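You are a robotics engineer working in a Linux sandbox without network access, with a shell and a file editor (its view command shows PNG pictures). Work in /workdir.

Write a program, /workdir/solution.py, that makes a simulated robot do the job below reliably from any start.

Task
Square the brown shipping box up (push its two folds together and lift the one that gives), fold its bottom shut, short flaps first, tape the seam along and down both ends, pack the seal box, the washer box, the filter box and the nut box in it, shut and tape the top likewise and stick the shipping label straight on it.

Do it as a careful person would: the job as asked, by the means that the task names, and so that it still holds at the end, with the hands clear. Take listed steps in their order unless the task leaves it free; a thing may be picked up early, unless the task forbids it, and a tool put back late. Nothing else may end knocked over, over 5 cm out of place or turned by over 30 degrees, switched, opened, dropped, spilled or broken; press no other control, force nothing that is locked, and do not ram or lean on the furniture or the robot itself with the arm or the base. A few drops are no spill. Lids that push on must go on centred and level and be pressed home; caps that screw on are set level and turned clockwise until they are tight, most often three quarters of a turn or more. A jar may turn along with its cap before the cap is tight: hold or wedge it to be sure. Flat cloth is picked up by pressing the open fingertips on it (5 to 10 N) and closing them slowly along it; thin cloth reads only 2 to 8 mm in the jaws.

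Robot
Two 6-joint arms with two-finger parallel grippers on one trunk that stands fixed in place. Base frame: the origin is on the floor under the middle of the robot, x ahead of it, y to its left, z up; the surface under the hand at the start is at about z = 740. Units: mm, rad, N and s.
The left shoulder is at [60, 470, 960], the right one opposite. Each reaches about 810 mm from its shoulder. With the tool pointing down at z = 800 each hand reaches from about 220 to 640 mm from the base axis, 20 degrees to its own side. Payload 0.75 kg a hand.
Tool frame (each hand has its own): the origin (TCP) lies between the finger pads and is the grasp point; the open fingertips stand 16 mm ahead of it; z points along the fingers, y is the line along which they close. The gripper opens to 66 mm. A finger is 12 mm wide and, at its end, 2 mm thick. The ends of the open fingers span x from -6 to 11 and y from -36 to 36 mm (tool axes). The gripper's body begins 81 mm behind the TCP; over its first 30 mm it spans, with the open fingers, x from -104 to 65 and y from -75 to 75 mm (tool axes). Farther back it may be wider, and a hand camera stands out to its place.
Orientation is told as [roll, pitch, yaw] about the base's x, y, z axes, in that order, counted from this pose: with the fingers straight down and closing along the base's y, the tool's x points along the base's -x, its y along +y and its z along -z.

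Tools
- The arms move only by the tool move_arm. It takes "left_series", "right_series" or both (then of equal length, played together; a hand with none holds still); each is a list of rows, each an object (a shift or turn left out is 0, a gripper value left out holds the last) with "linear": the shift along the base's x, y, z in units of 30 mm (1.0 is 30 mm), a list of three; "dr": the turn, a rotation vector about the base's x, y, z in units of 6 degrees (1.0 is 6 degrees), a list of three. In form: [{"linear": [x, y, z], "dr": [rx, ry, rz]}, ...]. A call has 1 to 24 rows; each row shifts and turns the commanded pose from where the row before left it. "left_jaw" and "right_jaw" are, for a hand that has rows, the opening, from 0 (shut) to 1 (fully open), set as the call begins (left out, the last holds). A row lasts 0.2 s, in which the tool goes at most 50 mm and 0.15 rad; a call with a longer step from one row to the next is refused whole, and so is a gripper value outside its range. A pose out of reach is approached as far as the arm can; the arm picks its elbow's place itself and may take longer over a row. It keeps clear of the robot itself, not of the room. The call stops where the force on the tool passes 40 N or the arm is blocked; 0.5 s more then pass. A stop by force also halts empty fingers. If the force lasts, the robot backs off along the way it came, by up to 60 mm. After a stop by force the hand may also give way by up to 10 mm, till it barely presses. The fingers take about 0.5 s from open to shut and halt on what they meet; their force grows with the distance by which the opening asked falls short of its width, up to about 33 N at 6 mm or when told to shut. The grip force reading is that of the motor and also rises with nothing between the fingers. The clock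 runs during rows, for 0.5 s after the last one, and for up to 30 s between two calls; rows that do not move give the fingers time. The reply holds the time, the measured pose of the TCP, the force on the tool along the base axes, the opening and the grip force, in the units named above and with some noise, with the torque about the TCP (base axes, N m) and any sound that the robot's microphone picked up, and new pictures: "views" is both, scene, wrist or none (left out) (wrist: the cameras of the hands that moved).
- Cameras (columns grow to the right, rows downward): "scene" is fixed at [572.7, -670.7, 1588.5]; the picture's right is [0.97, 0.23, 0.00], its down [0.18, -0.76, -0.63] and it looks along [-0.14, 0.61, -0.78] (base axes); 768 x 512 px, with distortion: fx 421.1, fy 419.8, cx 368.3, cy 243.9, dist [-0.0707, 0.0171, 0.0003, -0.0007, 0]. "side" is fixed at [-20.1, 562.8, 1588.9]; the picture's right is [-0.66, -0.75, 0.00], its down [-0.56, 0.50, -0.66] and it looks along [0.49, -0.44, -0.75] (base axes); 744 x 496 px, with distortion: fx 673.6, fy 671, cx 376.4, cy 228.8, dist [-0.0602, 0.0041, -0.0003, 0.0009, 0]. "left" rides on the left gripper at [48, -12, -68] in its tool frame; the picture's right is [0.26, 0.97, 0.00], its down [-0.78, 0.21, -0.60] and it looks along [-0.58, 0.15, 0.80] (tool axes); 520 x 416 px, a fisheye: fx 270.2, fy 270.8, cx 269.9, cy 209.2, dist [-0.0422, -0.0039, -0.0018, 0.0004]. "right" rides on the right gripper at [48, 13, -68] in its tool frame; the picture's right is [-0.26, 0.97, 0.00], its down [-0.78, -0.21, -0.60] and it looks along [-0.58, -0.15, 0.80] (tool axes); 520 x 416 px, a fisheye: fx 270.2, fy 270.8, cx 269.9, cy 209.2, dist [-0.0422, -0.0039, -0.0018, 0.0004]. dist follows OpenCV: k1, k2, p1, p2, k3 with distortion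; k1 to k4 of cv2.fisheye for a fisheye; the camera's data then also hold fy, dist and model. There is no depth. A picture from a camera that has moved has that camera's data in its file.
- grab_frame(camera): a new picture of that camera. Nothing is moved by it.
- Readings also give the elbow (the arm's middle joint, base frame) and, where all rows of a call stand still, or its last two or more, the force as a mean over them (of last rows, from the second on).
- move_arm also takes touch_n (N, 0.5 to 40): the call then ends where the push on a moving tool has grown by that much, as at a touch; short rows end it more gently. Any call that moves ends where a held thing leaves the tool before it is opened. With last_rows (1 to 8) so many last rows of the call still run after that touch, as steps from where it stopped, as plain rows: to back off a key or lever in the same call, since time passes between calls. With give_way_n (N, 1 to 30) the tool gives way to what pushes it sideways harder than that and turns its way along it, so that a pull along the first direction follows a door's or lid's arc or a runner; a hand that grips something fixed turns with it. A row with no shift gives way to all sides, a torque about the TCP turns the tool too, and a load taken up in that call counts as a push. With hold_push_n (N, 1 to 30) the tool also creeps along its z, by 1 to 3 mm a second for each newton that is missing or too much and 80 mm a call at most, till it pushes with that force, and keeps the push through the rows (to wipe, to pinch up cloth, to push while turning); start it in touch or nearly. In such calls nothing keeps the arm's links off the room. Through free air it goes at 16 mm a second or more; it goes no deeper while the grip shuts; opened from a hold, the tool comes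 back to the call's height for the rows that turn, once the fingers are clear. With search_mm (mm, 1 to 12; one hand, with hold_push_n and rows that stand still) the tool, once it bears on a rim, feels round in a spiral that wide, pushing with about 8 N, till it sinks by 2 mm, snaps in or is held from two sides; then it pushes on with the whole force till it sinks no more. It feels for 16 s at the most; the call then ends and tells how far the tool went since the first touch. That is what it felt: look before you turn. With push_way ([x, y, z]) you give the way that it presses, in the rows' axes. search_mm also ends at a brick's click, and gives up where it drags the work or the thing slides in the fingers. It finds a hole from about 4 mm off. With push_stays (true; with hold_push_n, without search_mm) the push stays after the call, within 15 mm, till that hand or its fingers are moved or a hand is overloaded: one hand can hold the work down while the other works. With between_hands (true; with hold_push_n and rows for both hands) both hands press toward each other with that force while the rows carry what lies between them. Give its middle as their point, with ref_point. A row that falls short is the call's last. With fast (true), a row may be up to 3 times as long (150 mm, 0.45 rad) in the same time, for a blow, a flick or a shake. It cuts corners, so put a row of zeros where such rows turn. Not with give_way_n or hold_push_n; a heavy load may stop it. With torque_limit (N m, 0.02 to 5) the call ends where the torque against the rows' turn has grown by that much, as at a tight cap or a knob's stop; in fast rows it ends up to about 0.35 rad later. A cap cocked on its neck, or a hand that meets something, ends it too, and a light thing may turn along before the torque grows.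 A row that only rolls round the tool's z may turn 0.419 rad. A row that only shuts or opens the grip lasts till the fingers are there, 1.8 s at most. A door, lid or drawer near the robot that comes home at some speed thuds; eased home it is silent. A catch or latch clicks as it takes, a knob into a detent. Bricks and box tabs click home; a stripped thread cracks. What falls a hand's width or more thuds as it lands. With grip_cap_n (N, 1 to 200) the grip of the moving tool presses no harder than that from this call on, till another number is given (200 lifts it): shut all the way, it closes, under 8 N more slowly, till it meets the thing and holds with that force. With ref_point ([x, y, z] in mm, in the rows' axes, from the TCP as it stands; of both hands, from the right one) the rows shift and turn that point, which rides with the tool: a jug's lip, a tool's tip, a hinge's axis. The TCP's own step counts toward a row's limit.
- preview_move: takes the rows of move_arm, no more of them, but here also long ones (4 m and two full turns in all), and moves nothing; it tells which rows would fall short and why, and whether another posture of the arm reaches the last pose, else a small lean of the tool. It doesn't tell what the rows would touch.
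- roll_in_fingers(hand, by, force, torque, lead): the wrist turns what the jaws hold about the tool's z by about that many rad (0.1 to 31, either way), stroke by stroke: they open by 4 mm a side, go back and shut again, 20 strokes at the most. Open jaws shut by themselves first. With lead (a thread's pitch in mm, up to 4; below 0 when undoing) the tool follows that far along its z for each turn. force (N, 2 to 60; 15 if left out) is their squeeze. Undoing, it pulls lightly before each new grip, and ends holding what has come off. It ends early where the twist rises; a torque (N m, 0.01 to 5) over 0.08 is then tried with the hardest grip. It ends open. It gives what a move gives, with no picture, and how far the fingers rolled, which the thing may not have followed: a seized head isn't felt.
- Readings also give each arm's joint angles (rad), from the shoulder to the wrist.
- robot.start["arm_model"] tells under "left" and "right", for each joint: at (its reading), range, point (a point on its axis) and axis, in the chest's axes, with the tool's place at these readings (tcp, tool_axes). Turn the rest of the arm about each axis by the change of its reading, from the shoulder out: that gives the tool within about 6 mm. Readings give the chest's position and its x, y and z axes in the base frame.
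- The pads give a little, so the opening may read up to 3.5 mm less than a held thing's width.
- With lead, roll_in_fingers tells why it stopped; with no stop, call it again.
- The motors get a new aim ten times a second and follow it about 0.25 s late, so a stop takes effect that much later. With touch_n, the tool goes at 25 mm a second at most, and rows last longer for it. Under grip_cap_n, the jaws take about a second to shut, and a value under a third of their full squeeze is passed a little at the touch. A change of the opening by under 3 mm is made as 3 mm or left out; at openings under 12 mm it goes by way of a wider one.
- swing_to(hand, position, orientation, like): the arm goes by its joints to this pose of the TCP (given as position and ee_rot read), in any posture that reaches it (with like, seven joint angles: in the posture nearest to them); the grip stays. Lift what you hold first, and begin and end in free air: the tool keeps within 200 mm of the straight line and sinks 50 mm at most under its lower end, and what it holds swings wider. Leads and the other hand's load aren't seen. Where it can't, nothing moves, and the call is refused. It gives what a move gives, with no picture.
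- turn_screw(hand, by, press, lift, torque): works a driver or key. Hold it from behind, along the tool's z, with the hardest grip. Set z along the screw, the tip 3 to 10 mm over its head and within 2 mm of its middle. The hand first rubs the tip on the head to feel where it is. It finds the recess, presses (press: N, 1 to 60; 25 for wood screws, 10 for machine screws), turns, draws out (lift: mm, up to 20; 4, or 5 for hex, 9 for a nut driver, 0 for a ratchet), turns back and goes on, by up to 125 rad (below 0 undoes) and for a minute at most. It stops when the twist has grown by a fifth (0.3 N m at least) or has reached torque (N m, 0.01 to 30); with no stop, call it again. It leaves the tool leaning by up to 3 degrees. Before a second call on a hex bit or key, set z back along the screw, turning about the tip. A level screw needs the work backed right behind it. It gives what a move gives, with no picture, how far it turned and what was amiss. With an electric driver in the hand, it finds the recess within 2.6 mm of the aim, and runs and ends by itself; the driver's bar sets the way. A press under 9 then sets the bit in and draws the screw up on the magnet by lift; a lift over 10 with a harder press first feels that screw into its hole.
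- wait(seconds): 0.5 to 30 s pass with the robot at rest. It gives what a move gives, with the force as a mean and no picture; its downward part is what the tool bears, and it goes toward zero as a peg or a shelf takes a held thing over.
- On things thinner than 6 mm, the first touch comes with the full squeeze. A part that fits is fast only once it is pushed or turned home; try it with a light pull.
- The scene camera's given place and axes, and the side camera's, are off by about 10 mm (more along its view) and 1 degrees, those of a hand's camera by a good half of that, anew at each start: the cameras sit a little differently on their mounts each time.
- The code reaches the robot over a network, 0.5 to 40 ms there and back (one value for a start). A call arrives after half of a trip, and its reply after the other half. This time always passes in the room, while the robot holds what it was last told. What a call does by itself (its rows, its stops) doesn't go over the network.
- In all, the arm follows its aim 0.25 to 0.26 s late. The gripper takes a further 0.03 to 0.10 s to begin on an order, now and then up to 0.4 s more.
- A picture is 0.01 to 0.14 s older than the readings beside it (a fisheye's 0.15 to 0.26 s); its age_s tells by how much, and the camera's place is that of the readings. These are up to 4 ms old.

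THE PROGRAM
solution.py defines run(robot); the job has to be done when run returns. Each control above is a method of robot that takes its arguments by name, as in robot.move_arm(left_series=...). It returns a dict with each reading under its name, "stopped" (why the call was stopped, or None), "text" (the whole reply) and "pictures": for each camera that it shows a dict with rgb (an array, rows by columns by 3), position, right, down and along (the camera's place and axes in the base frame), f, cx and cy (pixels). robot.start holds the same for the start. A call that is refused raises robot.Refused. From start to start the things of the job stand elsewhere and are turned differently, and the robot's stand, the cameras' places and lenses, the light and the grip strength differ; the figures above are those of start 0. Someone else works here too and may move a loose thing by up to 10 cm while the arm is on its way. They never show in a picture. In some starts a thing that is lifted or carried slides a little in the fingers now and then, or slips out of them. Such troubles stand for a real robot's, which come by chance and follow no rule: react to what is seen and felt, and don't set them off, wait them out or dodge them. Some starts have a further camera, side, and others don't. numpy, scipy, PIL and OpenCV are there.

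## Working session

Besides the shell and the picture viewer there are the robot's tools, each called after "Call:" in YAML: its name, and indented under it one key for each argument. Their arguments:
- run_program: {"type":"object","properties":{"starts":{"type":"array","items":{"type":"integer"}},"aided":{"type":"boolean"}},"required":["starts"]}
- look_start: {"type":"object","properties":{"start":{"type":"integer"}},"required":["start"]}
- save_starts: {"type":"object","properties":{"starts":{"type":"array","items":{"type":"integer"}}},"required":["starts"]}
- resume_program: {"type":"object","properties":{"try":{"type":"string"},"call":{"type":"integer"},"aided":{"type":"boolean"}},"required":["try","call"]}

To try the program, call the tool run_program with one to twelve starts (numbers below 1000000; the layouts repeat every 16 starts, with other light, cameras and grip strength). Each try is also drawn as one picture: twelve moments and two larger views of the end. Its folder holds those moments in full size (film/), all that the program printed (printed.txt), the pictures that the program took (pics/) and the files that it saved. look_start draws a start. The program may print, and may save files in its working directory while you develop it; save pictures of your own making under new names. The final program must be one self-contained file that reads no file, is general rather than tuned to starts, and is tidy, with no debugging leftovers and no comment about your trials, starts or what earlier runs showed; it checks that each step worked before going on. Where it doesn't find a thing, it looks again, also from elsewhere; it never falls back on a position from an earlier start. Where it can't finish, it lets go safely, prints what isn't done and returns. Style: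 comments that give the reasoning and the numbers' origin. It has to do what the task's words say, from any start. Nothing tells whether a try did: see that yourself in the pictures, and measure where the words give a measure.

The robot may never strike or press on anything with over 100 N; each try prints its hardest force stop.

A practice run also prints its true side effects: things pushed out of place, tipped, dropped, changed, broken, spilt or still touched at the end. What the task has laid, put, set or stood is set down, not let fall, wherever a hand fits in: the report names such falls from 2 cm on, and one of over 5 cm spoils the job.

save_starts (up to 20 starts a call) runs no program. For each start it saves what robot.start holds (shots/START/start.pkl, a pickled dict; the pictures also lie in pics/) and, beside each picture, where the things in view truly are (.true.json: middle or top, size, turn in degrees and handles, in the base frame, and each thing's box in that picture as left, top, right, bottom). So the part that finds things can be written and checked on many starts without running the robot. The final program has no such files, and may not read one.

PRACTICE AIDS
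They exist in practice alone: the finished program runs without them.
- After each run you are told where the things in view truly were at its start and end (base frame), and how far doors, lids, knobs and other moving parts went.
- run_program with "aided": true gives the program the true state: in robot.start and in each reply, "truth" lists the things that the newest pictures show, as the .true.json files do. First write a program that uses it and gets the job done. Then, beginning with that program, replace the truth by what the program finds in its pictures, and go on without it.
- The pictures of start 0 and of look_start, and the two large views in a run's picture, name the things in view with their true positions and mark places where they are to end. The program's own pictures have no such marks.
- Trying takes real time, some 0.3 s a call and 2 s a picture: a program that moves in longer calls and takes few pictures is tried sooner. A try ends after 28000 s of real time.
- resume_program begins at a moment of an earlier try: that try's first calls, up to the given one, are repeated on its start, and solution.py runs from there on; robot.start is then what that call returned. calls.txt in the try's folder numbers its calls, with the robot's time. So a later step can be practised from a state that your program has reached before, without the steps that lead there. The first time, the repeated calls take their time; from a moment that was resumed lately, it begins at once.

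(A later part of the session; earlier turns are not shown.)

Call:
run_program:
  starts: [146,147,151,159,150,156,158,154]
  aided: true

```text
start 146: the program ran to its end; ended at 188 s after 124 calls; force stops 0; side effects: none; picture: runs/096_start146/film.png
truly, at the start (base frame, mm): brown shipping box middle [431.0, -61.0, 742.0], turned -94.0 degrees; seal box middle [535.0, 318.0, 764.0], turned -86.0 degrees; brown shipping box inside top [387.0, -59.0, 818.0], turned -94.0 degrees; washer box middle [635.0, 322.0, 766.0], turned -91.0 degrees; filter box middle [539.0, 188.0, 763.0], turned -89.0 degrees; nut box middle [639.0, 192.0, 765.0], turned -85.0 degrees; shipping label middle [487.0, -555.0, 821.0], turned -87.0 degrees; brown shipping box back bottom flap middle [333.0, -205.0, 751.0], turned to 0.0 degrees (shut 90.0, open 0.0); brown shipping box front bottom flap middle [343.0, -56.0, 742.0], turned to 0.0 degrees (shut 90.0, open 0.0); brown shipping box left bottom flap middle [349.0, -21.0, 748.0], turned to 0.0 degrees (shut 90.0, open 0.0); brown shipping box back wall middle [421.0, -211.0, 751.0], turned to 178.0 degrees (shut 90.0, open 0.0); brown shipping box left wall middle [433.0, -26.0, 748.0], turned to 2.0 degrees (shut 90.0, open 0.0); wiping cloth middle [474.0, 590.0, 766.0], its own corners [[575.0, 555.0, 742.0], [476.0, 585.0, 741.0], [346.0, 660.0, 741.0], [471.0, 551.0, 781.0]], 17% lying open; brown shipping box back top flap middle [510.0, -217.0, 751.0], turned to 0.0 degrees (shut 90.0, open 0.0); brown shipping box front top flap middle [520.0, -67.0, 742.0], turned to 0.0 degrees (shut 90.0, open 0.0); brown shipping box left top flap middle [518.0, -32.0, 748.0], turned to 0.0 degrees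 (shut 90.0, open 0.0)
truly, at the end (base frame, mm): brown shipping box middle [343.0, -101.0, 866.0], turned -31.0 degrees; seal box middle [535.0, 318.0, 764.0], turned -86.0 degrees; brown shipping box inside top [382.0, -35.0, 911.0], turned -31.0 degrees; washer box middle [635.0, 322.0, 766.0], turned -91.0 degrees; filter box middle [539.0, 188.0, 763.0], turned -89.0 degrees; nut box middle [639.0, 192.0, 765.0], turned -85.0 degrees; shipping label middle [487.0, -555.0, 821.0], turned -87.0 degrees; brown shipping box front bottom flap middle [343.0, -101.0, 955.0], turned to -0.1 degrees (shut 90.0, open 0.0); brown shipping box left bottom flap middle [293.0, 19.0, 951.0], turned to 0.3 degrees (shut 90.0, open 0.0); brown shipping box back bottom flap middle [433.0, 23.0, 955.0], turned to 1.0 degrees (shut 90.0, open 0.0); brown shipping box right bottom flap middle [483.0, -96.0, 951.0], turned to 1.3 degrees (shut 90.0, open 0.0); brown shipping box left wall middle [293.0, 19.0, 866.0], turned to 84.7 degrees (shut 90.0, open 0.0); brown shipping box back wall middle [434.0, 23.0, 866.0], turned to 95.3 degrees (shut 90.0, open 0.0); brown shipping box right wall middle [484.0, -96.0, 866.0], turned to 84.7 degrees (shut 90.0, open 0.0); brown shipping box left top flap middle [293.0, 19.0, 782.0], turned to 0.0 degrees (shut 90.0, open 0.0); brown shipping box front top flap middle [343.0, -100.0, 778.0], turned to 1.0 degrees (shut 90.0, open 0.0)
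truly, parts that move: brown shipping box back bottom flap turns from 90 (shut) to 0 (open) degrees: 0 at the start, -0.4 to 1 on the way, 1 at the end; brown shipping box front bottom flap turns from 90 (shut) to 0 (open) degrees: 0 at the start, -1.8 to 0.1 on the way, -0.1 at the end; brown shipping box left bottom flap turns from 90 (shut) to 0 (open) degrees: 0 at the start, 0 to 0.4 on the way, 0.3 at the end; brown shipping box back wall turns from 90 (shut) to 0 (open) degrees: 178 at the start, 45 to 178 on the way, 95.3 at the end; brown shipping box left wall turns from 90 (shut) to 0 (open) degrees: 2 at the start, 2 to 135 on the way, 84.7 at the end; brown shipping box back top flap turns from 90 (shut) to 0 (open) degrees: 0 at the start, 0 to 0 on the way, 0 at the end; brown shipping box front top flap turns from 90 (shut) to 0 (open) degrees: 0 at the start, 0 to 1 on the way, 1 at the end; brown shipping box left top flap turns from 90 (shut) to 0 (open) degrees: 0 at the start, 0 to 0 on the way, 0 at the end

start 147: the program ran to its end; ended at 198 s after 136 calls; force stops 0; side effects: none; picture: runs/096_start147/film.png
truly, at the start (base frame, mm): brown shipping box middle [445.0, 51.0, 742.0], turned -110.0 degrees; seal box middle [622.0, 430.0, 764.0], turned 164.0 degrees; brown shipping box inside top [403.0, 65.0, 818.0], turned -110.0 degrees; washer box middle [591.0, 335.0, 766.0], turned 159.0 degrees; filter box middle [499.0, 470.0, 763.0], turned 161.0 degrees; nut box middle [468.0, 375.0, 765.0], turned 165.0 degrees; shipping label middle [483.0, -448.0, 821.0], turned -95.0 degrees; brown shipping box back bottom flap middle [311.0, -61.0, 751.0], turned to 0.0 degrees (shut 90.0, open 0.0); brown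 shipping box back wall middle [395.0, -91.0, 751.0], turned to 178.0 degrees (shut 90.0, open 0.0); brown shipping box back top flap middle [478.0, -120.0, 751.0], turned to 0.0 degrees (shut 90.0, open 0.0); brown shipping box front bottom flap middle [361.0, 80.0, 742.0], turned to 0.0 degrees (shut 90.0, open 0.0); brown shipping box left bottom flap middle [377.0, 112.0, 748.0], turned to 0.0 degrees (shut 90.0, open 0.0); brown shipping box left wall middle [457.0, 84.0, 748.0], turned to 2.0 degrees (shut 90.0, open 0.0); order board middle [550.0, 401.0, 743.0], turned 72.0 degrees; brown shipping box front top flap middle [529.0, 21.0, 742.0], turned to 0.0 degrees (shut 90.0, open 0.0); brown shipping box left top flap middle [537.0, 55.0, 748.0], turned to 0.0 degrees (shut 90.0, open 0.0)
truly, at the end (base frame, mm): brown shipping box middle [341.0, -95.0, 866.0], turned -29.0 degrees; seal box middle [622.0, 430.0, 764.0], turned 164.0 degrees; brown shipping box inside top [378.0, -28.0, 911.0], turned -29.0 degrees; washer box middle [591.0, 335.0, 766.0], turned 159.0 degrees; filter box middle [499.0, 470.0, 763.0], turned 161.0 degrees; nut box middle [468.0, 375.0, 765.0], turned 165.0 degrees; shipping label middle [483.0, -448.0, 821.0], turned -95.0 degrees; brown shipping box front bottom flap middle [341.0, -95.0, 955.0], turned to 0.1 degrees (shut 90.0, open 0.0); brown shipping box left bottom flap middle [289.0, 22.0, 951.0], turned to -0.4 degrees (shut 90.0, open 0.0); brown shipping box back bottom flap middle [432.0, 28.0, 955.0], turned to 1.4 degrees (shut 90.0, open 0.0); brown shipping box right bottom flap middle [483.0, -88.0, 951.0], turned to 1.2 degrees (shut 90.0, open 0.0); brown shipping box left wall middle [289.0, 22.0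, 866.0], turned to 82.5 degrees (shut 90.0, open 0.0); brown shipping box back wall middle [432.0, 29.0, 866.0], turned to 97.5 degrees (shut 90.0, open 0.0); brown shipping box right wall middle [484.0, -88.0, 866.0], turned to 82.5 degrees (shut 90.0, open 0.0); brown shipping box left top flap middle [289.0, 22.0, 782.0], turned to 0.0 degrees (shut 90.0, open 0.0); brown shipping box front top flap middle [341.0, -94.0, 778.0], turned to 1.6 degrees (shut 90.0, open 0.0)
truly, parts that move: brown shipping box back bottom flap turns from 90 (shut) to 0 (open) degrees: 0 at the start, 0 to 1.5 on the way, 1.4 at the end; brown shipping box back wall turns from 90 (shut) to 0 (open) degrees: 178 at the start, 45 to 178 on the way, 97.5 at the end; brown shipping box back top flap turns from 90 (shut) to 0 (open) degrees: 0 at the start, 0 to 0 on the way, -0 at the end; brown shipping box front bottom flap turns from 90 (shut) to 0 (open) degrees: 0 at the start, -2.1 to 0.1 on the way, 0.1 at the end; brown shipping box left bottom flap turns from 90 (shut) to 0 (open) degrees: 0 at the start, -0.5 to 0.4 on the way, -0.4 at the end; brown shipping box left wall turns from 90 (shut) to 0 (open) degrees: 2 at the start, 2 to 135 on the way, 82.5 at the end; brown shipping box front top flap turns from 90 (shut) to 0 (open) degrees: 0 at the start, 0 to 1.6 on the way, 1.6 at the end; brown shipping box left top flap turns from 90 (shut) to 0 (open) degrees: 0 at the start, 0 to 0 on the way, 0 at the end

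start 151: the program ran to its end; ended at 194 s after 127 calls; force stops 0; side effects: none; picture: runs/096_start151/film.png
truly, at the start (base frame, mm): brown shipping box middle [420.0, 195.0, 742.0], turned -105.0 degrees; seal box middle [434.0, 447.0, 764.0], turned 92.0 degrees; brown shipping box inside top [377.0, 206.0, 818.0], turned -105.0 degrees; washer box middle [334.0, 447.0, 766.0], turned 87.0 degrees; filter box middle [434.0, 577.0, 763.0], turned 89.0 degrees; nut box middle [334.0, 577.0, 765.0], turned 93.0 degrees; shipping label middle [459.0, -371.0, 821.0], turned -88.0 degrees; brown shipping box back wall middle [381.0, 50.0, 751.0], turned to 178.0 degrees (shut 90.0, open 0.0); brown shipping box back bottom flap middle [296.0, 73.0, 751.0], turned to 0.0 degrees (shut 90.0, open 0.0); brown shipping box back top flap middle [467.0, 27.0, 751.0], turned to 0.0 degrees (shut 90.0, open 0.0); brown shipping box front bottom flap middle [334.0, 218.0, 742.0], turned to 0.0 degrees (shut 90.0, open 0.0); red tape gun middle [415.0, -237.0, 775.0], turned 2.0 degrees; brown shipping box front top flap middle [506.0, 172.0, 742.0], turned to 0.0 degrees (shut 90.0, open 0.0); brown shipping box left wall middle [429.0, 229.0, 748.0], turned to 2.0 degrees (shut 90.0, open 0.0); brown shipping box left bottom flap middle [347.0, 251.0, 748.0], turned to 0.0 degrees (shut 90.0, open 0.0); brown shipping box left top flap middle [511.0, 207.0, 748.0], turned to 0.0 degrees (shut 90.0, open 0.0)
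truly, at the end (base frame, mm): brown shipping box middle [328.0, -88.0, 866.0], turned -30.0 degrees; seal box middle [434.0, 447.0, 764.0], turned 92.0 degrees; brown shipping box inside top [366.0, -21.0, 911.0], turned -30.0 degrees; washer box middle [334.0, 447.0, 766.0], turned 87.0 degrees; filter box middle [434.0, 577.0, 763.0], turned 89.0 degrees; nut box middle [334.0, 577.0, 765.0], turned 93.0 degrees; shipping label middle [459.0, -371.0, 821.0], turned -88.0 degrees; brown shipping box left bottom flap middle [276.0, 30.0, 951.0], turned to -1.0 degrees (shut 90.0, open 0.0); brown shipping box front bottom flap middle [328.0, -88.0, 955.0], turned to 0.0 degrees (shut 90.0, open 0.0); brown shipping box back bottom flap middle [420.0, 35.0, 955.0], turned to 1.5 degrees (shut 90.0, open 0.0); brown shipping box right bottom flap middle [470.0, -81.0, 951.0], turned to 1.3 degrees (shut 90.0, open 0.0); brown shipping box left wall middle [277.0, 29.0, 866.0], turned to 82.5 degrees (shut 90.0, open 0.0); brown shipping box back wall middle [420.0, 36.0, 866.0], turned to 97.5 degrees (shut 90.0, open 0.0); brown shipping box right wall middle [471.0, -81.0, 866.0], turned to 82.5 degrees (shut 90.0, open 0.0); brown shipping box left top flap middle [277.0, 29.0, 782.0], turned to 0.0 degrees (shut 90.0, open 0.0); brown shipping box front top flap middle [329.0, -86.0, 778.0], turned to 1.8 degrees (shut 90.0, open 0.0)
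truly, parts that move: brown shipping box back wall turns from 90 (shut) to 0 (open) degrees: 178 at the start, 45 to 178 on the way, 97.5 at the end; brown shipping box back bottom flap turns from 90 (shut) to 0 (open) degrees: 0 at the start, 0 to 1.7 on the way, 1.5 at the end; brown shipping box back top flap turns from 90 (shut) to 0 (open) degrees: 0 at the start, -0.1 to 0 on the way, -0.1 at the end; brown shipping box front bottom flap turns from 90 (shut) to 0 (open) degrees: 0 at the start, -1 to 0.1 on the way, 0 at the end; brown shipping box front top flap turns from 90 (shut) to 0 (open) degrees: 0 at the start, 0 to 1.8 on the way, 1.8 at the end; brown shipping box left wall turns from 90 (shut) to 0 (open) degrees: 2 at the start, 2 to 98.2 on the way, 82.5 at the end; brown shipping box left bottom flap turns from 90 (shut) to 0 (open) degrees: 0 at the start, -1.1 to 0.4 on the way, -1 at the end; brown shipping box left top flap turns from 90 (shut) to 0 (open) degrees: 0 at the start, 0 to 0 on the way, 0 at the end

start 159: the program ran to its end; ended at 181 s after 118 calls; force stops 0; side effects: none; picture: runs/096_start159/film.png
truly, at the start (base frame, mm): brown shipping box middle [489.0, -34.0, 742.0], turned -106.0 degrees; seal box middle [621.0, 311.0, 764.0], turned -173.0 degrees; brown shipping box inside top [446.0, -22.0, 818.0], turned -106.0 degrees; washer box middle [629.0, 211.0, 766.0], turned -178.0 degrees; filter box middle [491.0, 300.0, 763.0], turned -176.0 degrees; nut box middle [499.0, 200.0, 765.0], turned -172.0 degrees; shipping label middle [486.0, -560.0, 821.0], turned -93.0 degrees; brown shipping box back bottom flap middle [363.0, -154.0, 751.0], turned to 0.0 degrees (shut 90.0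, open 0.0); brown shipping box right bottom flap middle [357.0, -189.0, 744.0], turned to -0.0 degrees (shut 90.0, open 0.0); brown shipping box front bottom flap middle [404.0, -10.0, 742.0], turned to 0.0 degrees (shut 90.0, open 0.0); brown shipping box back wall middle [448.0, -178.0, 751.0], turned to 178.0 degrees (shut 90.0, open 0.0); brown shipping box left bottom flap middle [417.0, 23.0, 748.0], turned to 0.0 degrees (shut 90.0, open 0.0); brown shipping box right wall middle [439.0, -212.0, 744.0], turned to 2.0 degrees (shut 90.0, open 0.0); brown shipping box left wall middle [499.0, 0.0, 748.0], turned to 2.0 degrees (shut 90.0, open 0.0); brown shipping box back top flap middle [534.0, -203.0, 751.0], turned to 0.0 degrees (shut 90.0, open 0.0); brown shipping box right top flap middle [520.0, -235.0, 744.0], turned to -0.0 degrees (shut 90.0, open 0.0)
truly, at the end (base frame, mm): brown shipping box middle [340.0, -98.0, 866.0], turned -31.0 degrees; seal box middle [621.0, 311.0, 764.0], turned -173.0 degrees; brown shipping box inside top [379.0, -32.0, 911.0], turned -31.0 degrees; washer box middle [629.0, 211.0, 766.0], turned -178.0 degrees; filter box middle [491.0, 300.0, 763.0], turned -176.0 degrees; nut box middle [499.0, 200.0, 765.0], turned -172.0 degrees; shipping label middle [486.0, -560.0, 821.0], turned -93.0 degrees; brown shipping box front bottom flap middle [340.0, -98.0, 955.0], turned to 0.1 degrees (shut 90.0, open 0.0); brown shipping box left bottom flap middle [290.0, 21.0, 951.0], turned to -0.3 degrees (shut 90.0, open 0.0); brown shipping box back bottom flap middle [432.0, 24.0, 955.0], turned to 1.4 degrees (shut 90.0, open 0.0); brown shipping box right bottom flap middle [481.0, -94.0, 951.0], turned to 1.3 degrees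 (shut 90.0, open 0.0); brown shipping box left wall middle [290.0, 21.0, 866.0], turned to 83.6 degrees (shut 90.0, open 0.0); brown shipping box back wall middle [433.0, 25.0, 866.0], turned to 96.4 degrees (shut 90.0, open 0.0); brown shipping box right wall middle [482.0, -94.0, 866.0], turned to 83.6 degrees (shut 90.0, open 0.0); brown shipping box left top flap middle [290.0, 21.0, 782.0], turned to 0.0 degrees (shut 90.0, open 0.0); brown shipping box front top flap middle [340.0, -97.0, 778.0], turned to 1.6 degrees (shut 90.0, open 0.0)
truly, parts that move: brown shipping box back bottom flap turns from 90 (shut) to 0 (open) degrees: 0 at the start, 0 to 1.5 on the way, 1.4 at the end; brown shipping box right bottom flap turns from 90 (shut) to 0 (open) degrees: -0 at the start, -0 to 1.6 on the way, 1.3 at the end; brown shipping box front bottom flap turns from 90 (shut) to 0 (open) degrees: 0 at the start, -1.9 to 0.1 on the way, 0.1 at the end; brown shipping box back wall turns from 90 (shut) to 0 (open) degrees: 178 at the start, 45 to 178 on the way, 96.4 at the end; brown shipping box left bottom flap turns from 90 (shut) to 0 (open) degrees: 0 at the start, -0.3 to 0.3 on the way, -0.3 at the end; brown shipping box right wall turns from 90 (shut) to 0 (open) degrees: 2 at the start, 2 to 135 on the way, 83.6 at the end; brown shipping box left wall turns from 90 (shut) to 0 (open) degrees: 2 at the start, 2 to 135 on the way, 83.6 at the end; brown shipping box back top flap turns from 90 (shut) to 0 (open) degrees: 0 at the start, 0 to 0 on the way, 0 at the end

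start 150: the program ran to its end; ended at 193 s after 124 calls; force stops 0; side effects: none; picture: runs/096_start150/film.png
truly, at the start (base frame, mm): brown shipping box middle [422.0, 221.0, 742.0], turned -107.0 degrees; seal box middle [540.0, 552.0, 764.0], turned -175.0 degrees; brown shipping box inside top [379.0, 234.0, 818.0], turned -107.0 degrees; washer box middle [544.0, 452.0, 766.0], turned 180.0 degrees; filter box middle [410.0, 546.0, 763.0], turned -178.0 degrees; nut box middle [415.0, 446.0, 765.0], turned -174.0 degrees; shipping label middle [475.0, -368.0, 821.0], turned -90.0 degrees; brown shipping box back wall middle [377.0, 78.0, 751.0], turned to 178.0 degrees (shut 90.0, open 0.0); brown shipping box back bottom flap middle [292.0, 104.0, 751.0], turned to 0.0 degrees (shut 90.0, open 0.0); brown shipping box back top flap middle [462.0, 52.0, 751.0], turned to 0.0 degrees (shut 90.0, open 0.0); brown shipping box front bottom flap middle [337.0, 247.0, 742.0], turned to 0.0 degrees (shut 90.0, open 0.0); brown shipping box left bottom flap middle [351.0, 280.0, 748.0], turned to 0.0 degrees (shut 90.0, open 0.0); brown shipping box front top flap middle [506.0, 195.0, 742.0], turned to 0.0 degrees (shut 90.0, open 0.0); brown shipping box left wall middle [432.0, 255.0, 748.0], turned to 2.0 degrees (shut 90.0, open 0.0); order board middle [482.0, 500.0, 743.0], turned 93.0 degrees; brown shipping box left top flap middle [513.0, 229.0, 748.0], turned to 0.0 degrees (shut 90.0, open 0.0)
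truly, at the end (base frame, mm): brown shipping box middle [318.0, -75.0, 866.0], turned -31.0 degrees; seal box middle [540.0, 552.0, 764.0], turned -175.0 degrees; brown shipping box inside top [358.0, -9.0, 911.0], turned -31.0 degrees; washer box middle [544.0, 452.0, 766.0], turned 180.0 degrees; filter box middle [410.0, 546.0, 763.0], turned -178.0 degrees; nut box middle [415.0, 446.0, 765.0], turned -174.0 degrees; shipping label middle [475.0, -368.0, 821.0], turned -90.0 degrees; brown shipping box left bottom flap middle [271.0, 43.0, 951.0], turned to 0.3 degrees (shut 90.0, open 0.0); brown shipping box front bottom flap middle [318.0, -75.0, 955.0], turned to 0.1 degrees (shut 90.0, open 0.0); brown shipping box back bottom flap middle [414.0, 44.0, 955.0], turned to 1.3 degrees (shut 90.0, open 0.0); brown shipping box right bottom flap middle [461.0, -72.0, 951.0], turned to 1.3 degrees (shut 90.0, open 0.0); brown shipping box left wall middle [271.0, 43.0, 866.0], turned to 82.0 degrees (shut 90.0, open 0.0); brown shipping box back wall middle [415.0, 45.0, 866.0], turned to 98.0 degrees (shut 90.0, open 0.0); brown shipping box right wall middle [462.0, -73.0, 866.0], turned to 82.0 degrees (shut 90.0, open 0.0); brown shipping box left top flap middle [271.0, 43.0, 782.0], turned to 0.0 degrees (shut 90.0, open 0.0); brown shipping box front top flap middle [319.0, -74.0, 778.0], turned to 1.7 degrees (shut 90.0, open 0.0)
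truly, parts that move: brown shipping box back wall turns from 90 (shut) to 0 (open) degrees: 178 at the start, 45 to 178 on the way, 98 at the end; brown shipping box back bottom flap turns from 90 (shut) to 0 (open) degrees: 0 at the start, -0.6 to 1.3 on the way, 1.3 at the end; brown shipping box back top flap turns from 90 (shut) to 0 (open) degrees: 0 at the start, -0.2 to 0 on the way, -0.2 at the end; brown shipping box front bottom flap turns from 90 (shut) to 0 (open) degrees: 0 at the start, -2 to 0.1 on the way, 0.1 at the end; brown shipping box left bottom flap turns from 90 (shut) to 0 (open) degrees: 0 at the start, 0 to 0.3 on the way, 0.3 at the end; brown shipping box front top flap turns from 90 (shut) to 0 (open) degrees: 0 at the start, 0 to 1.7 on the way, 1.7 at the end; brown shipping box left wall turns from 90 (shut) to 0 (open) degrees: 2 at the start, 2 to 135 on the way, 82 at the end; brown shipping box left top flap turns from 90 (shut) to 0 (open) degrees: 0 at the start, 0 to 0 on the way, 0 at the end

start 156: the program ran to its end; ended at 206 s after 142 calls; force stops 0; side effects: none; picture: runs/096_start156/film.png
truly, at the start (base frame, mm): brown shipping box middle [402.0, 85.0, 742.0], turned -107.0 degrees; seal box middle [556.0, 424.0, 764.0], turned -174.0 degrees; brown shipping box inside top [359.0, 98.0, 818.0], turned -107.0 degrees; washer box middle [564.0, 324.0, 766.0], turned -179.0 degrees; filter box middle [427.0, 415.0, 763.0], turned -177.0 degrees; nut box middle [434.0, 315.0, 765.0], turned -173.0 degrees; shipping label middle [450.0, -400.0, 821.0], turned -90.0 degrees; brown shipping box back bottom flap middle [274.0, -32.0, 751.0], turned to 0.0 degrees (shut 90.0, open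 0.0); brown shipping box right bottom flap middle [267.0, -67.0, 744.0], turned to -0.0 degrees (shut 90.0, open 0.0); brown shipping box back wall middle [359.0, -58.0, 751.0], turned to 178.0 degrees (shut 90.0, open 0.0); brown shipping box right wall middle [348.0, -92.0, 744.0], turned to 2.0 degrees (shut 90.0, open 0.0); order board middle [500.0, 370.0, 743.0], turned 94.0 degrees; brown shipping box back top flap middle [444.0, -84.0, 751.0], turned to 0.0 degrees (shut 90.0, open 0.0); brown shipping box right top flap middle [430.0, -116.0, 744.0], turned to -0.0 degrees (shut 90.0, open 0.0); brown shipping box front bottom flap middle [317.0, 111.0, 742.0], turned to 0.0 degrees (shut 90.0, open 0.0); brown shipping box left bottom flap middle [331.0, 143.0, 748.0], turned to 0.0 degrees (shut 90.0, open 0.0)
truly, at the end (base frame, mm): brown shipping box middle [323.0, -92.0, 866.0], turned -30.0 degrees; seal box middle [557.0, 425.0, 764.0], turned -174.0 degrees; brown shipping box inside top [361.0, -26.0, 911.0], turned -30.0 degrees; washer box middle [564.0, 332.0, 766.0], turned 179.0 degrees; filter box middle [427.0, 415.0, 763.0], turned -177.0 degrees; nut box middle [434.0, 329.0, 765.0], turned -178.0 degrees; shipping label middle [450.0, -400.0, 821.0], turned -90.0 degrees; brown shipping box left bottom flap middle [273.0, 24.0, 951.0], turned to 1.4 degrees (shut 90.0, open 0.0); brown shipping box front bottom flap middle [323.0, -92.0, 955.0], turned to 0.0 degrees (shut 90.0, open 0.0); brown shipping box back bottom flap middle [416.0, 29.0, 955.0], turned to 1.2 degrees (shut 90.0, open 0.0); brown shipping box right bottom flap middle [466.0, -86.0, 951.0], turned to 1.3 degrees (shut 90.0, open 0.0); brown shipping box left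 wall middle [273.0, 25.0, 866.0], turned to 82.2 degrees (shut 90.0, open 0.0); brown shipping box back wall middle [416.0, 30.0, 866.0], turned to 97.8 degrees (shut 90.0, open 0.0); brown shipping box right wall middle [467.0, -87.0, 866.0], turned to 82.2 degrees (shut 90.0, open 0.0); brown shipping box left top flap middle [273.0, 24.0, 782.0], turned to 1.2 degrees (shut 90.0, open 0.0); brown shipping box front top flap middle [323.0, -92.0, 778.0], turned to 1.2 degrees (shut 90.0, open 0.0)
truly, parts that move: brown shipping box back bottom flap turns from 90 (shut) to 0 (open) degrees: 0 at the start, 0 to 1.2 on the way, 1.2 at the end; brown shipping box right bottom flap turns from 90 (shut) to 0 (open) degrees: -0 at the start, -0 to 1.5 on the way, 1.3 at the end; brown shipping box back wall turns from 90 (shut) to 0 (open) degrees: 178 at the start, 45 to 178 on the way, 97.8 at the end; brown shipping box right wall turns from 90 (shut) to 0 (open) degrees: 2 at the start, 2 to 135 on the way, 82.2 at the end; brown shipping box back top flap turns from 90 (shut) to 0 (open) degrees: 0 at the start, 0 to 0 on the way, 0 at the end; brown shipping box right top flap turns from 90 (shut) to 0 (open) degrees: -0 at the start, -0 to -0 on the way, -0 at the end; brown shipping box front bottom flap turns from 90 (shut) to 0 (open) degrees: 0 at the start, -1.8 to 0.1 on the way, 0 at the end; brown shipping box left bottom flap turns from 90 (shut) to 0 (open) degrees: 0 at the start, -0.4 to 2.3 on the way, 1.4 at the end

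start 158: the program ran to its end; ended at 186 s after 118 calls; force stops 0; side effects: none; picture: runs/096_start158/film.png
truly, at the start (base frame, mm): brown shipping box middle [410.0, 100.0, 742.0], turned -90.0 degrees; seal box middle [413.0, 472.0, 764.0], turned -116.0 degrees; brown shipping box inside top [365.0, 100.0, 818.0], turned -90.0 degrees; washer box middle [501.0, 424.0, 766.0], turned -121.0 degrees; filter box middle [351.0, 357.0, 763.0], turned -119.0 degrees; nut box middle [439.0, 310.0, 765.0], turned -115.0 degrees; shipping label middle [450.0, -400.0, 821.0], turned -90.0 degrees; brown shipping box back bottom flap middle [321.0, -50.0, 751.0], turned to 0.0 degrees (shut 90.0, open 0.0); brown shipping box back wall middle [410.0, -50.0, 751.0], turned to 178.0 degrees (shut 90.0, open 0.0); brown shipping box front bottom flap middle [321.0, 100.0, 742.0], turned to 0.0 degrees (shut 90.0, open 0.0); brown shipping box back top flap middle [499.0, -50.0, 751.0], turned to 0.0 degrees (shut 90.0, open 0.0); brown shipping box left bottom flap middle [325.0, 135.0, 748.0], turned to 0.0 degrees (shut 90.0, open 0.0); brown shipping box left wall middle [410.0, 135.0, 748.0], turned to 2.0 degrees (shut 90.0, open 0.0); brown shipping box front top flap middle [499.0, 100.0, 742.0], turned to 0.0 degrees (shut 90.0, open 0.0); brown shipping box left top flap middle [495.0, 135.0, 748.0], turned to 0.0 degrees (shut 90.0, open 0.0); order board middle [428.0, 395.0, 743.0], turned 152.0 degrees
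truly, at the end (base frame, mm): brown shipping box middle [330.0, -104.0, 866.0], turned -30.0 degrees; seal box middle [412.0, 500.0, 764.0], turned -111.0 degrees; brown shipping box inside top [368.0, -38.0, 911.0], turned -30.0 degrees; washer box middle [503.0, 461.0, 766.0], turned -116.0 degrees; filter box middle [361.0, 381.0, 763.0], turned -114.0 degrees; nut box middle [452.0, 342.0, 765.0], turned -110.0 degrees; shipping label middle [450.0, -400.0, 821.0], turned -90.0 degrees; brown shipping box left bottom flap middle [280.0, 14.0, 951.0], turned to -1.0 degrees (shut 90.0, open 0.0); brown shipping box front bottom flap middle [330.0, -104.0, 955.0], turned to 0.4 degrees (shut 90.0, open 0.0); brown shipping box back bottom flap middle [424.0, 16.0, 955.0], turned to 1.5 degrees (shut 90.0, open 0.0); brown shipping box right bottom flap middle [473.0, -100.0, 951.0], turned to 0.9 degrees (shut 90.0, open 0.0); brown shipping box left wall middle [281.0, 13.0, 866.0], turned to 82.0 degrees (shut 90.0, open 0.0); brown shipping box back wall middle [424.0, 17.0, 866.0], turned to 98.0 degrees (shut 90.0, open 0.0); brown shipping box right wall middle [473.0, -100.0, 866.0], turned to 82.0 degrees (shut 90.0, open 0.0); brown shipping box left top flap middle [281.0, 13.0, 782.0], turned to 0.0 degrees (shut 90.0, open 0.0); brown shipping box front top flap middle [330.0, -103.0, 778.0], turned to 1.9 degrees (shut 90.0, open 0.0)
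truly, parts that move: brown shipping box back bottom flap turns from 90 (shut) to 0 (open) degrees: 0 at the start, 0 to 1.6 on the way, 1.5 at the end; brown shipping box back wall turns from 90 (shut) to 0 (open) degrees: 178 at the start, 45 to 178 on the way, 98 at the end; brown shipping box front bottom flap turns from 90 (shut) to 0 (open) degrees: 0 at the start, -5.1 to 0.4 on the way, 0.4 at the end; brown shipping box back top flap turns from 90 (shut) to 0 (open) degrees: 0 at the start, -0.1 to 0 on the way, -0.1 at the end; brown shipping box left bottom flap turns from 90 (shut) to 0 (open) degrees: 0 at the start, -1.1 to 0.3 on the way, -1 at the end; brown shipping box left wall turns from 90 (shut) to 0 (open) degrees: 2 at the start, 2 to 100.4 on the way, 82 at the end; brown shipping box front top flap turns from 90 (shut) to 0 (open) degrees: 0 at the start, -2.2 to 1.9 on the way, 1.9 at the end; brown shipping box left top flap turns from 90 (shut) to 0 (open) degrees: 0 at the start, 0 to 0 on the way, 0 at the end

start 154: the program ran to its end; ended at 195 s after 135 calls; force stops 0; side effects: none; picture: runs/096_start154/film.png
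truly, at the start (base frame, mm): brown shipping box middle [427.0, 35.0, 742.0], turned -90.0 degrees; seal box middle [672.0, 292.0, 764.0], turned 104.0 degrees; brown shipping box inside top [383.0, 35.0, 818.0], turned -90.0 degrees; washer box middle [575.0, 271.0, 766.0], turned 99.0 degrees; filter box middle [644.0, 419.0, 763.0], turned 101.0 degrees; nut box middle [547.0, 398.0, 765.0], turned 105.0 degrees; shipping label middle [485.0, -515.0, 821.0], turned -88.0 degrees; brown shipping box back bottom flap middle [338.0, -115.0, 751.0], turned to 0.0 degrees (shut 90.0, open 0.0); brown shipping box right bottom flap middle [342.0, -150.0, 744.0], turned to -0.0 degrees (shut 90.0, open 0.0); brown shipping box front bottom flap middle [339.0, 35.0, 742.0], turned to 0.0 degrees (shut 90.0, open 0.0); brown shipping box back wall middle [427.0, -115.0, 751.0], turned to 178.0 degrees (shut 90.0, open 0.0); brown shipping box left bottom flap middle [342.0, 70.0, 748.0], turned to 0.0 degrees (shut 90.0, open 0.0); brown shipping box right wall middle [427.0, -150.0, 744.0], turned to 2.0 degrees (shut 90.0, open 0.0); brown shipping box left wall middle [427.0, 70.0, 748.0], turned to 2.0 degrees (shut 90.0, open 0.0); brown shipping box back top flap middle [516.0, -115.0, 751.0], turned to 0.0 degrees (shut 90.0, open 0.0); brown shipping box right top flap middle [512.0, -150.0, 744.0], turned to -0.0 degrees (shut 90.0, open 0.0)
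truly, at the end (base frame, mm): brown shipping box middle [337.0, -105.0, 866.0], turned -31.0 degrees; seal box middle [672.0, 293.0, 764.0], turned 104.0 degrees; brown shipping box inside top [377.0, -40.0, 911.0], turned -31.0 degrees; washer box middle [575.0, 271.0, 766.0], turned 99.0 degrees; filter box middle [644.0, 419.0, 763.0], turned 101.0 degrees; nut box middle [547.0, 398.0, 765.0], turned 105.0 degrees; shipping label middle [485.0, -515.0, 821.0], turned -88.0 degrees; brown shipping box front bottom flap middle [338.0, -105.0, 955.0], turned to 0.1 degrees (shut 90.0, open 0.0); brown shipping box left bottom flap middle [288.0, 14.0, 951.0], turned to -0.3 degrees (shut 90.0, open 0.0); brown shipping box back bottom flap middle [429.0, 17.0, 955.0], turned to 1.3 degrees (shut 90.0, open 0.0); brown shipping box right bottom flap middle [478.0, -101.0, 951.0], turned to 1.3 degrees (shut 90.0, open 0.0); brown shipping box left wall middle [288.0, 14.0, 866.0], turned to 84.1 degrees (shut 90.0, open 0.0); brown shipping box back wall middle [430.0, 18.0, 866.0], turned to 95.9 degrees (shut 90.0, open 0.0); brown shipping box right wall middle [479.0, -102.0, 866.0], turned to 84.1 degrees (shut 90.0, open 0.0); brown shipping box left top flap middle [288.0, 14.0, 782.0], turned to 0.4 degrees (shut 90.0, open 0.0); brown shipping box front top flap middle [338.0, -104.0, 778.0], turned to 1.5 degrees (shut 90.0, open 0.0)
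truly, parts that move: brown shipping box back bottom flap turns from 90 (shut) to 0 (open) degrees: 0 at the start, 0 to 1.3 on the way, 1.3 at the end; brown shipping box right bottom flap turns from 90 (shut) to 0 (open) degrees: -0 at the start, -0 to 1.6 on the way, 1.3 at the end; brown shipping box front bottom flap turns from 90 (shut) to 0 (open) degrees: 0 at the start, -2 to 0.1 on the way, 0.1 at the end; brown shipping box back wall turns from 90 (shut) to 0 (open) degrees: 178 at the start, 45 to 178 on the way, 95.9 at the end; brown shipping box left bottom flap turns from 90 (shut) to 0 (open) degrees: 0 at the start, -0.3 to 0.3 on the way, -0.3 at the end; brown shipping box right wall turns from 90 (shut) to 0 (open) degrees: 2 at the start, 2 to 135 on the way, 84.1 at the end; brown shipping box left wall turns from 90 (shut) to 0 (open) degrees: 2 at the start, 2 to 97.5 on the way, 84.1 at the end; brown shipping box back top flap turns from 90 (shut) to 0 (open) degrees: 0 at the start, -0.1 to 0 on the way, -0.1 at the end
```

```bash
cd /workdir && ./brief; grep -h "lifted\|deep" runs/096*/log.txt | cut -c1-130
```

```text
096_start146: survey@1 square_box@31 stand_up@161 fold1@188
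096_start147: survey@1 square_box@30 stand_up@170 fold1@198
096_start150: survey@1 square_box@31
      see#10 the lying box left q0.52 n47 [484 154 738 2 2] | [472 154 742] y-95.0 t0 c2
      see#12 the lying box q0.65 n66 [501 174 740 -1 46] | [496 163 742] y-92.0 t0 c48
   stand_up@165 fold1@193
096_start151: survey@1 square_box@30 stand_up@163 fold1@194
096_start154: survey@1 square_box@30 stand_up@167 fold1@195
096_start156: survey@1 square_box@30
      see#13 the lying box q0.65 n62 [490 145 740 -1 47] | [] yNone tNone c48
   stand_up@177 fold1@206
096_start158: survey@1 square_box@30 stand_up@159 fold1@186
096_start159: survey@1 square_box@30 stand_up@156 fold1@181
lifted 100 left 3.2 l e[10 -3 13] F[-0 4 11] r e[0 -1 -5] F[-5 -4 1] [489 -14 742] y-89.0 t0 c97 rb=2
deep l e[10 -3 13] F[-1 2 9] r e[5 -8 -1] F[-9 -10 6] [489 -13 742] y-89.0 t0 c135 
lifted 100 left 3.0 l e[6 -6 11] F[0 2 10] r e[3 -1 -4] F[-6 -6 0] [] yNone tNone c98 
deep l e[5 -6 10] F[0 0 7] r e[6 -5 -2] F[-8 -11 6] [] yNone tNone c135 
lifted 100 left 2.9 l e[7 -4 10] F[-1 3 9] r e[4 0 -9] F[-4 -7 0] [496 163 742] y-92.0 t0 c97 
deep l e[6 -5 9] F[-1 2 8] r e[10 -3 -4] F[1 -2 5] [498 170 742] y-91.0 t0 c135 
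lifted 100 left 3.2 l e[8 -3 10] F[-1 3 12] r e[5 -0 -8] F[-8 -11 1] [485 174 742] y-92.0 t0 c98 
deep l e[9 -2 9] F[1 3 10] r e[10 0 6] F[-6 -12 6] [486 176 742] y-91.0 t0 c135 
lifted 100 left 3.0 l e[10 -4 11] F[0 3 9] r e[9 1 -2] F[-5 -6 0] [490 45 742] y-85.0 t0 c98 rb=2
deep l e[12 -4 11] F[2 2 9] r e[9 -8 -2] F[-10 -14 5] [490 47 742] y-85.0 t0 c135 
lifted 100 left 3.1 l e[6 -4 10] F[-1 3 10] r e[9 -0 -8] F[-4 -6 0] [] yNone tNone c98 
deep l e[7 -4 10] F[1 1 8] r e[10 -7 -0] F[-11 -18 6] [] yNone tNone c135 lb=2
lifted 100 left 3.4 l e[6 -5 10] F[-2 3 10] r e[8 -1 -7] F[-5 -6 0] [489 136 744] y-89.0 t1 c100 fb=-3
deep l e[8 -3 10] F[-2 2 10] r e[10 -7 -1] F[-13 -19 8] [491 138 745] y-89.0 t1 c135 fb=-5
lifted 100 left 3.0 l e[9 -2 13] F[-0 4 10] r e[4 -0 -5] F[-5 -4 0] [] yNone tNone c98 rb=2
deep l e[11 -2 13] F[1 2 10] r e[7 -7 -1] F[-9 -11 7] [] yNone tNone c135 
```

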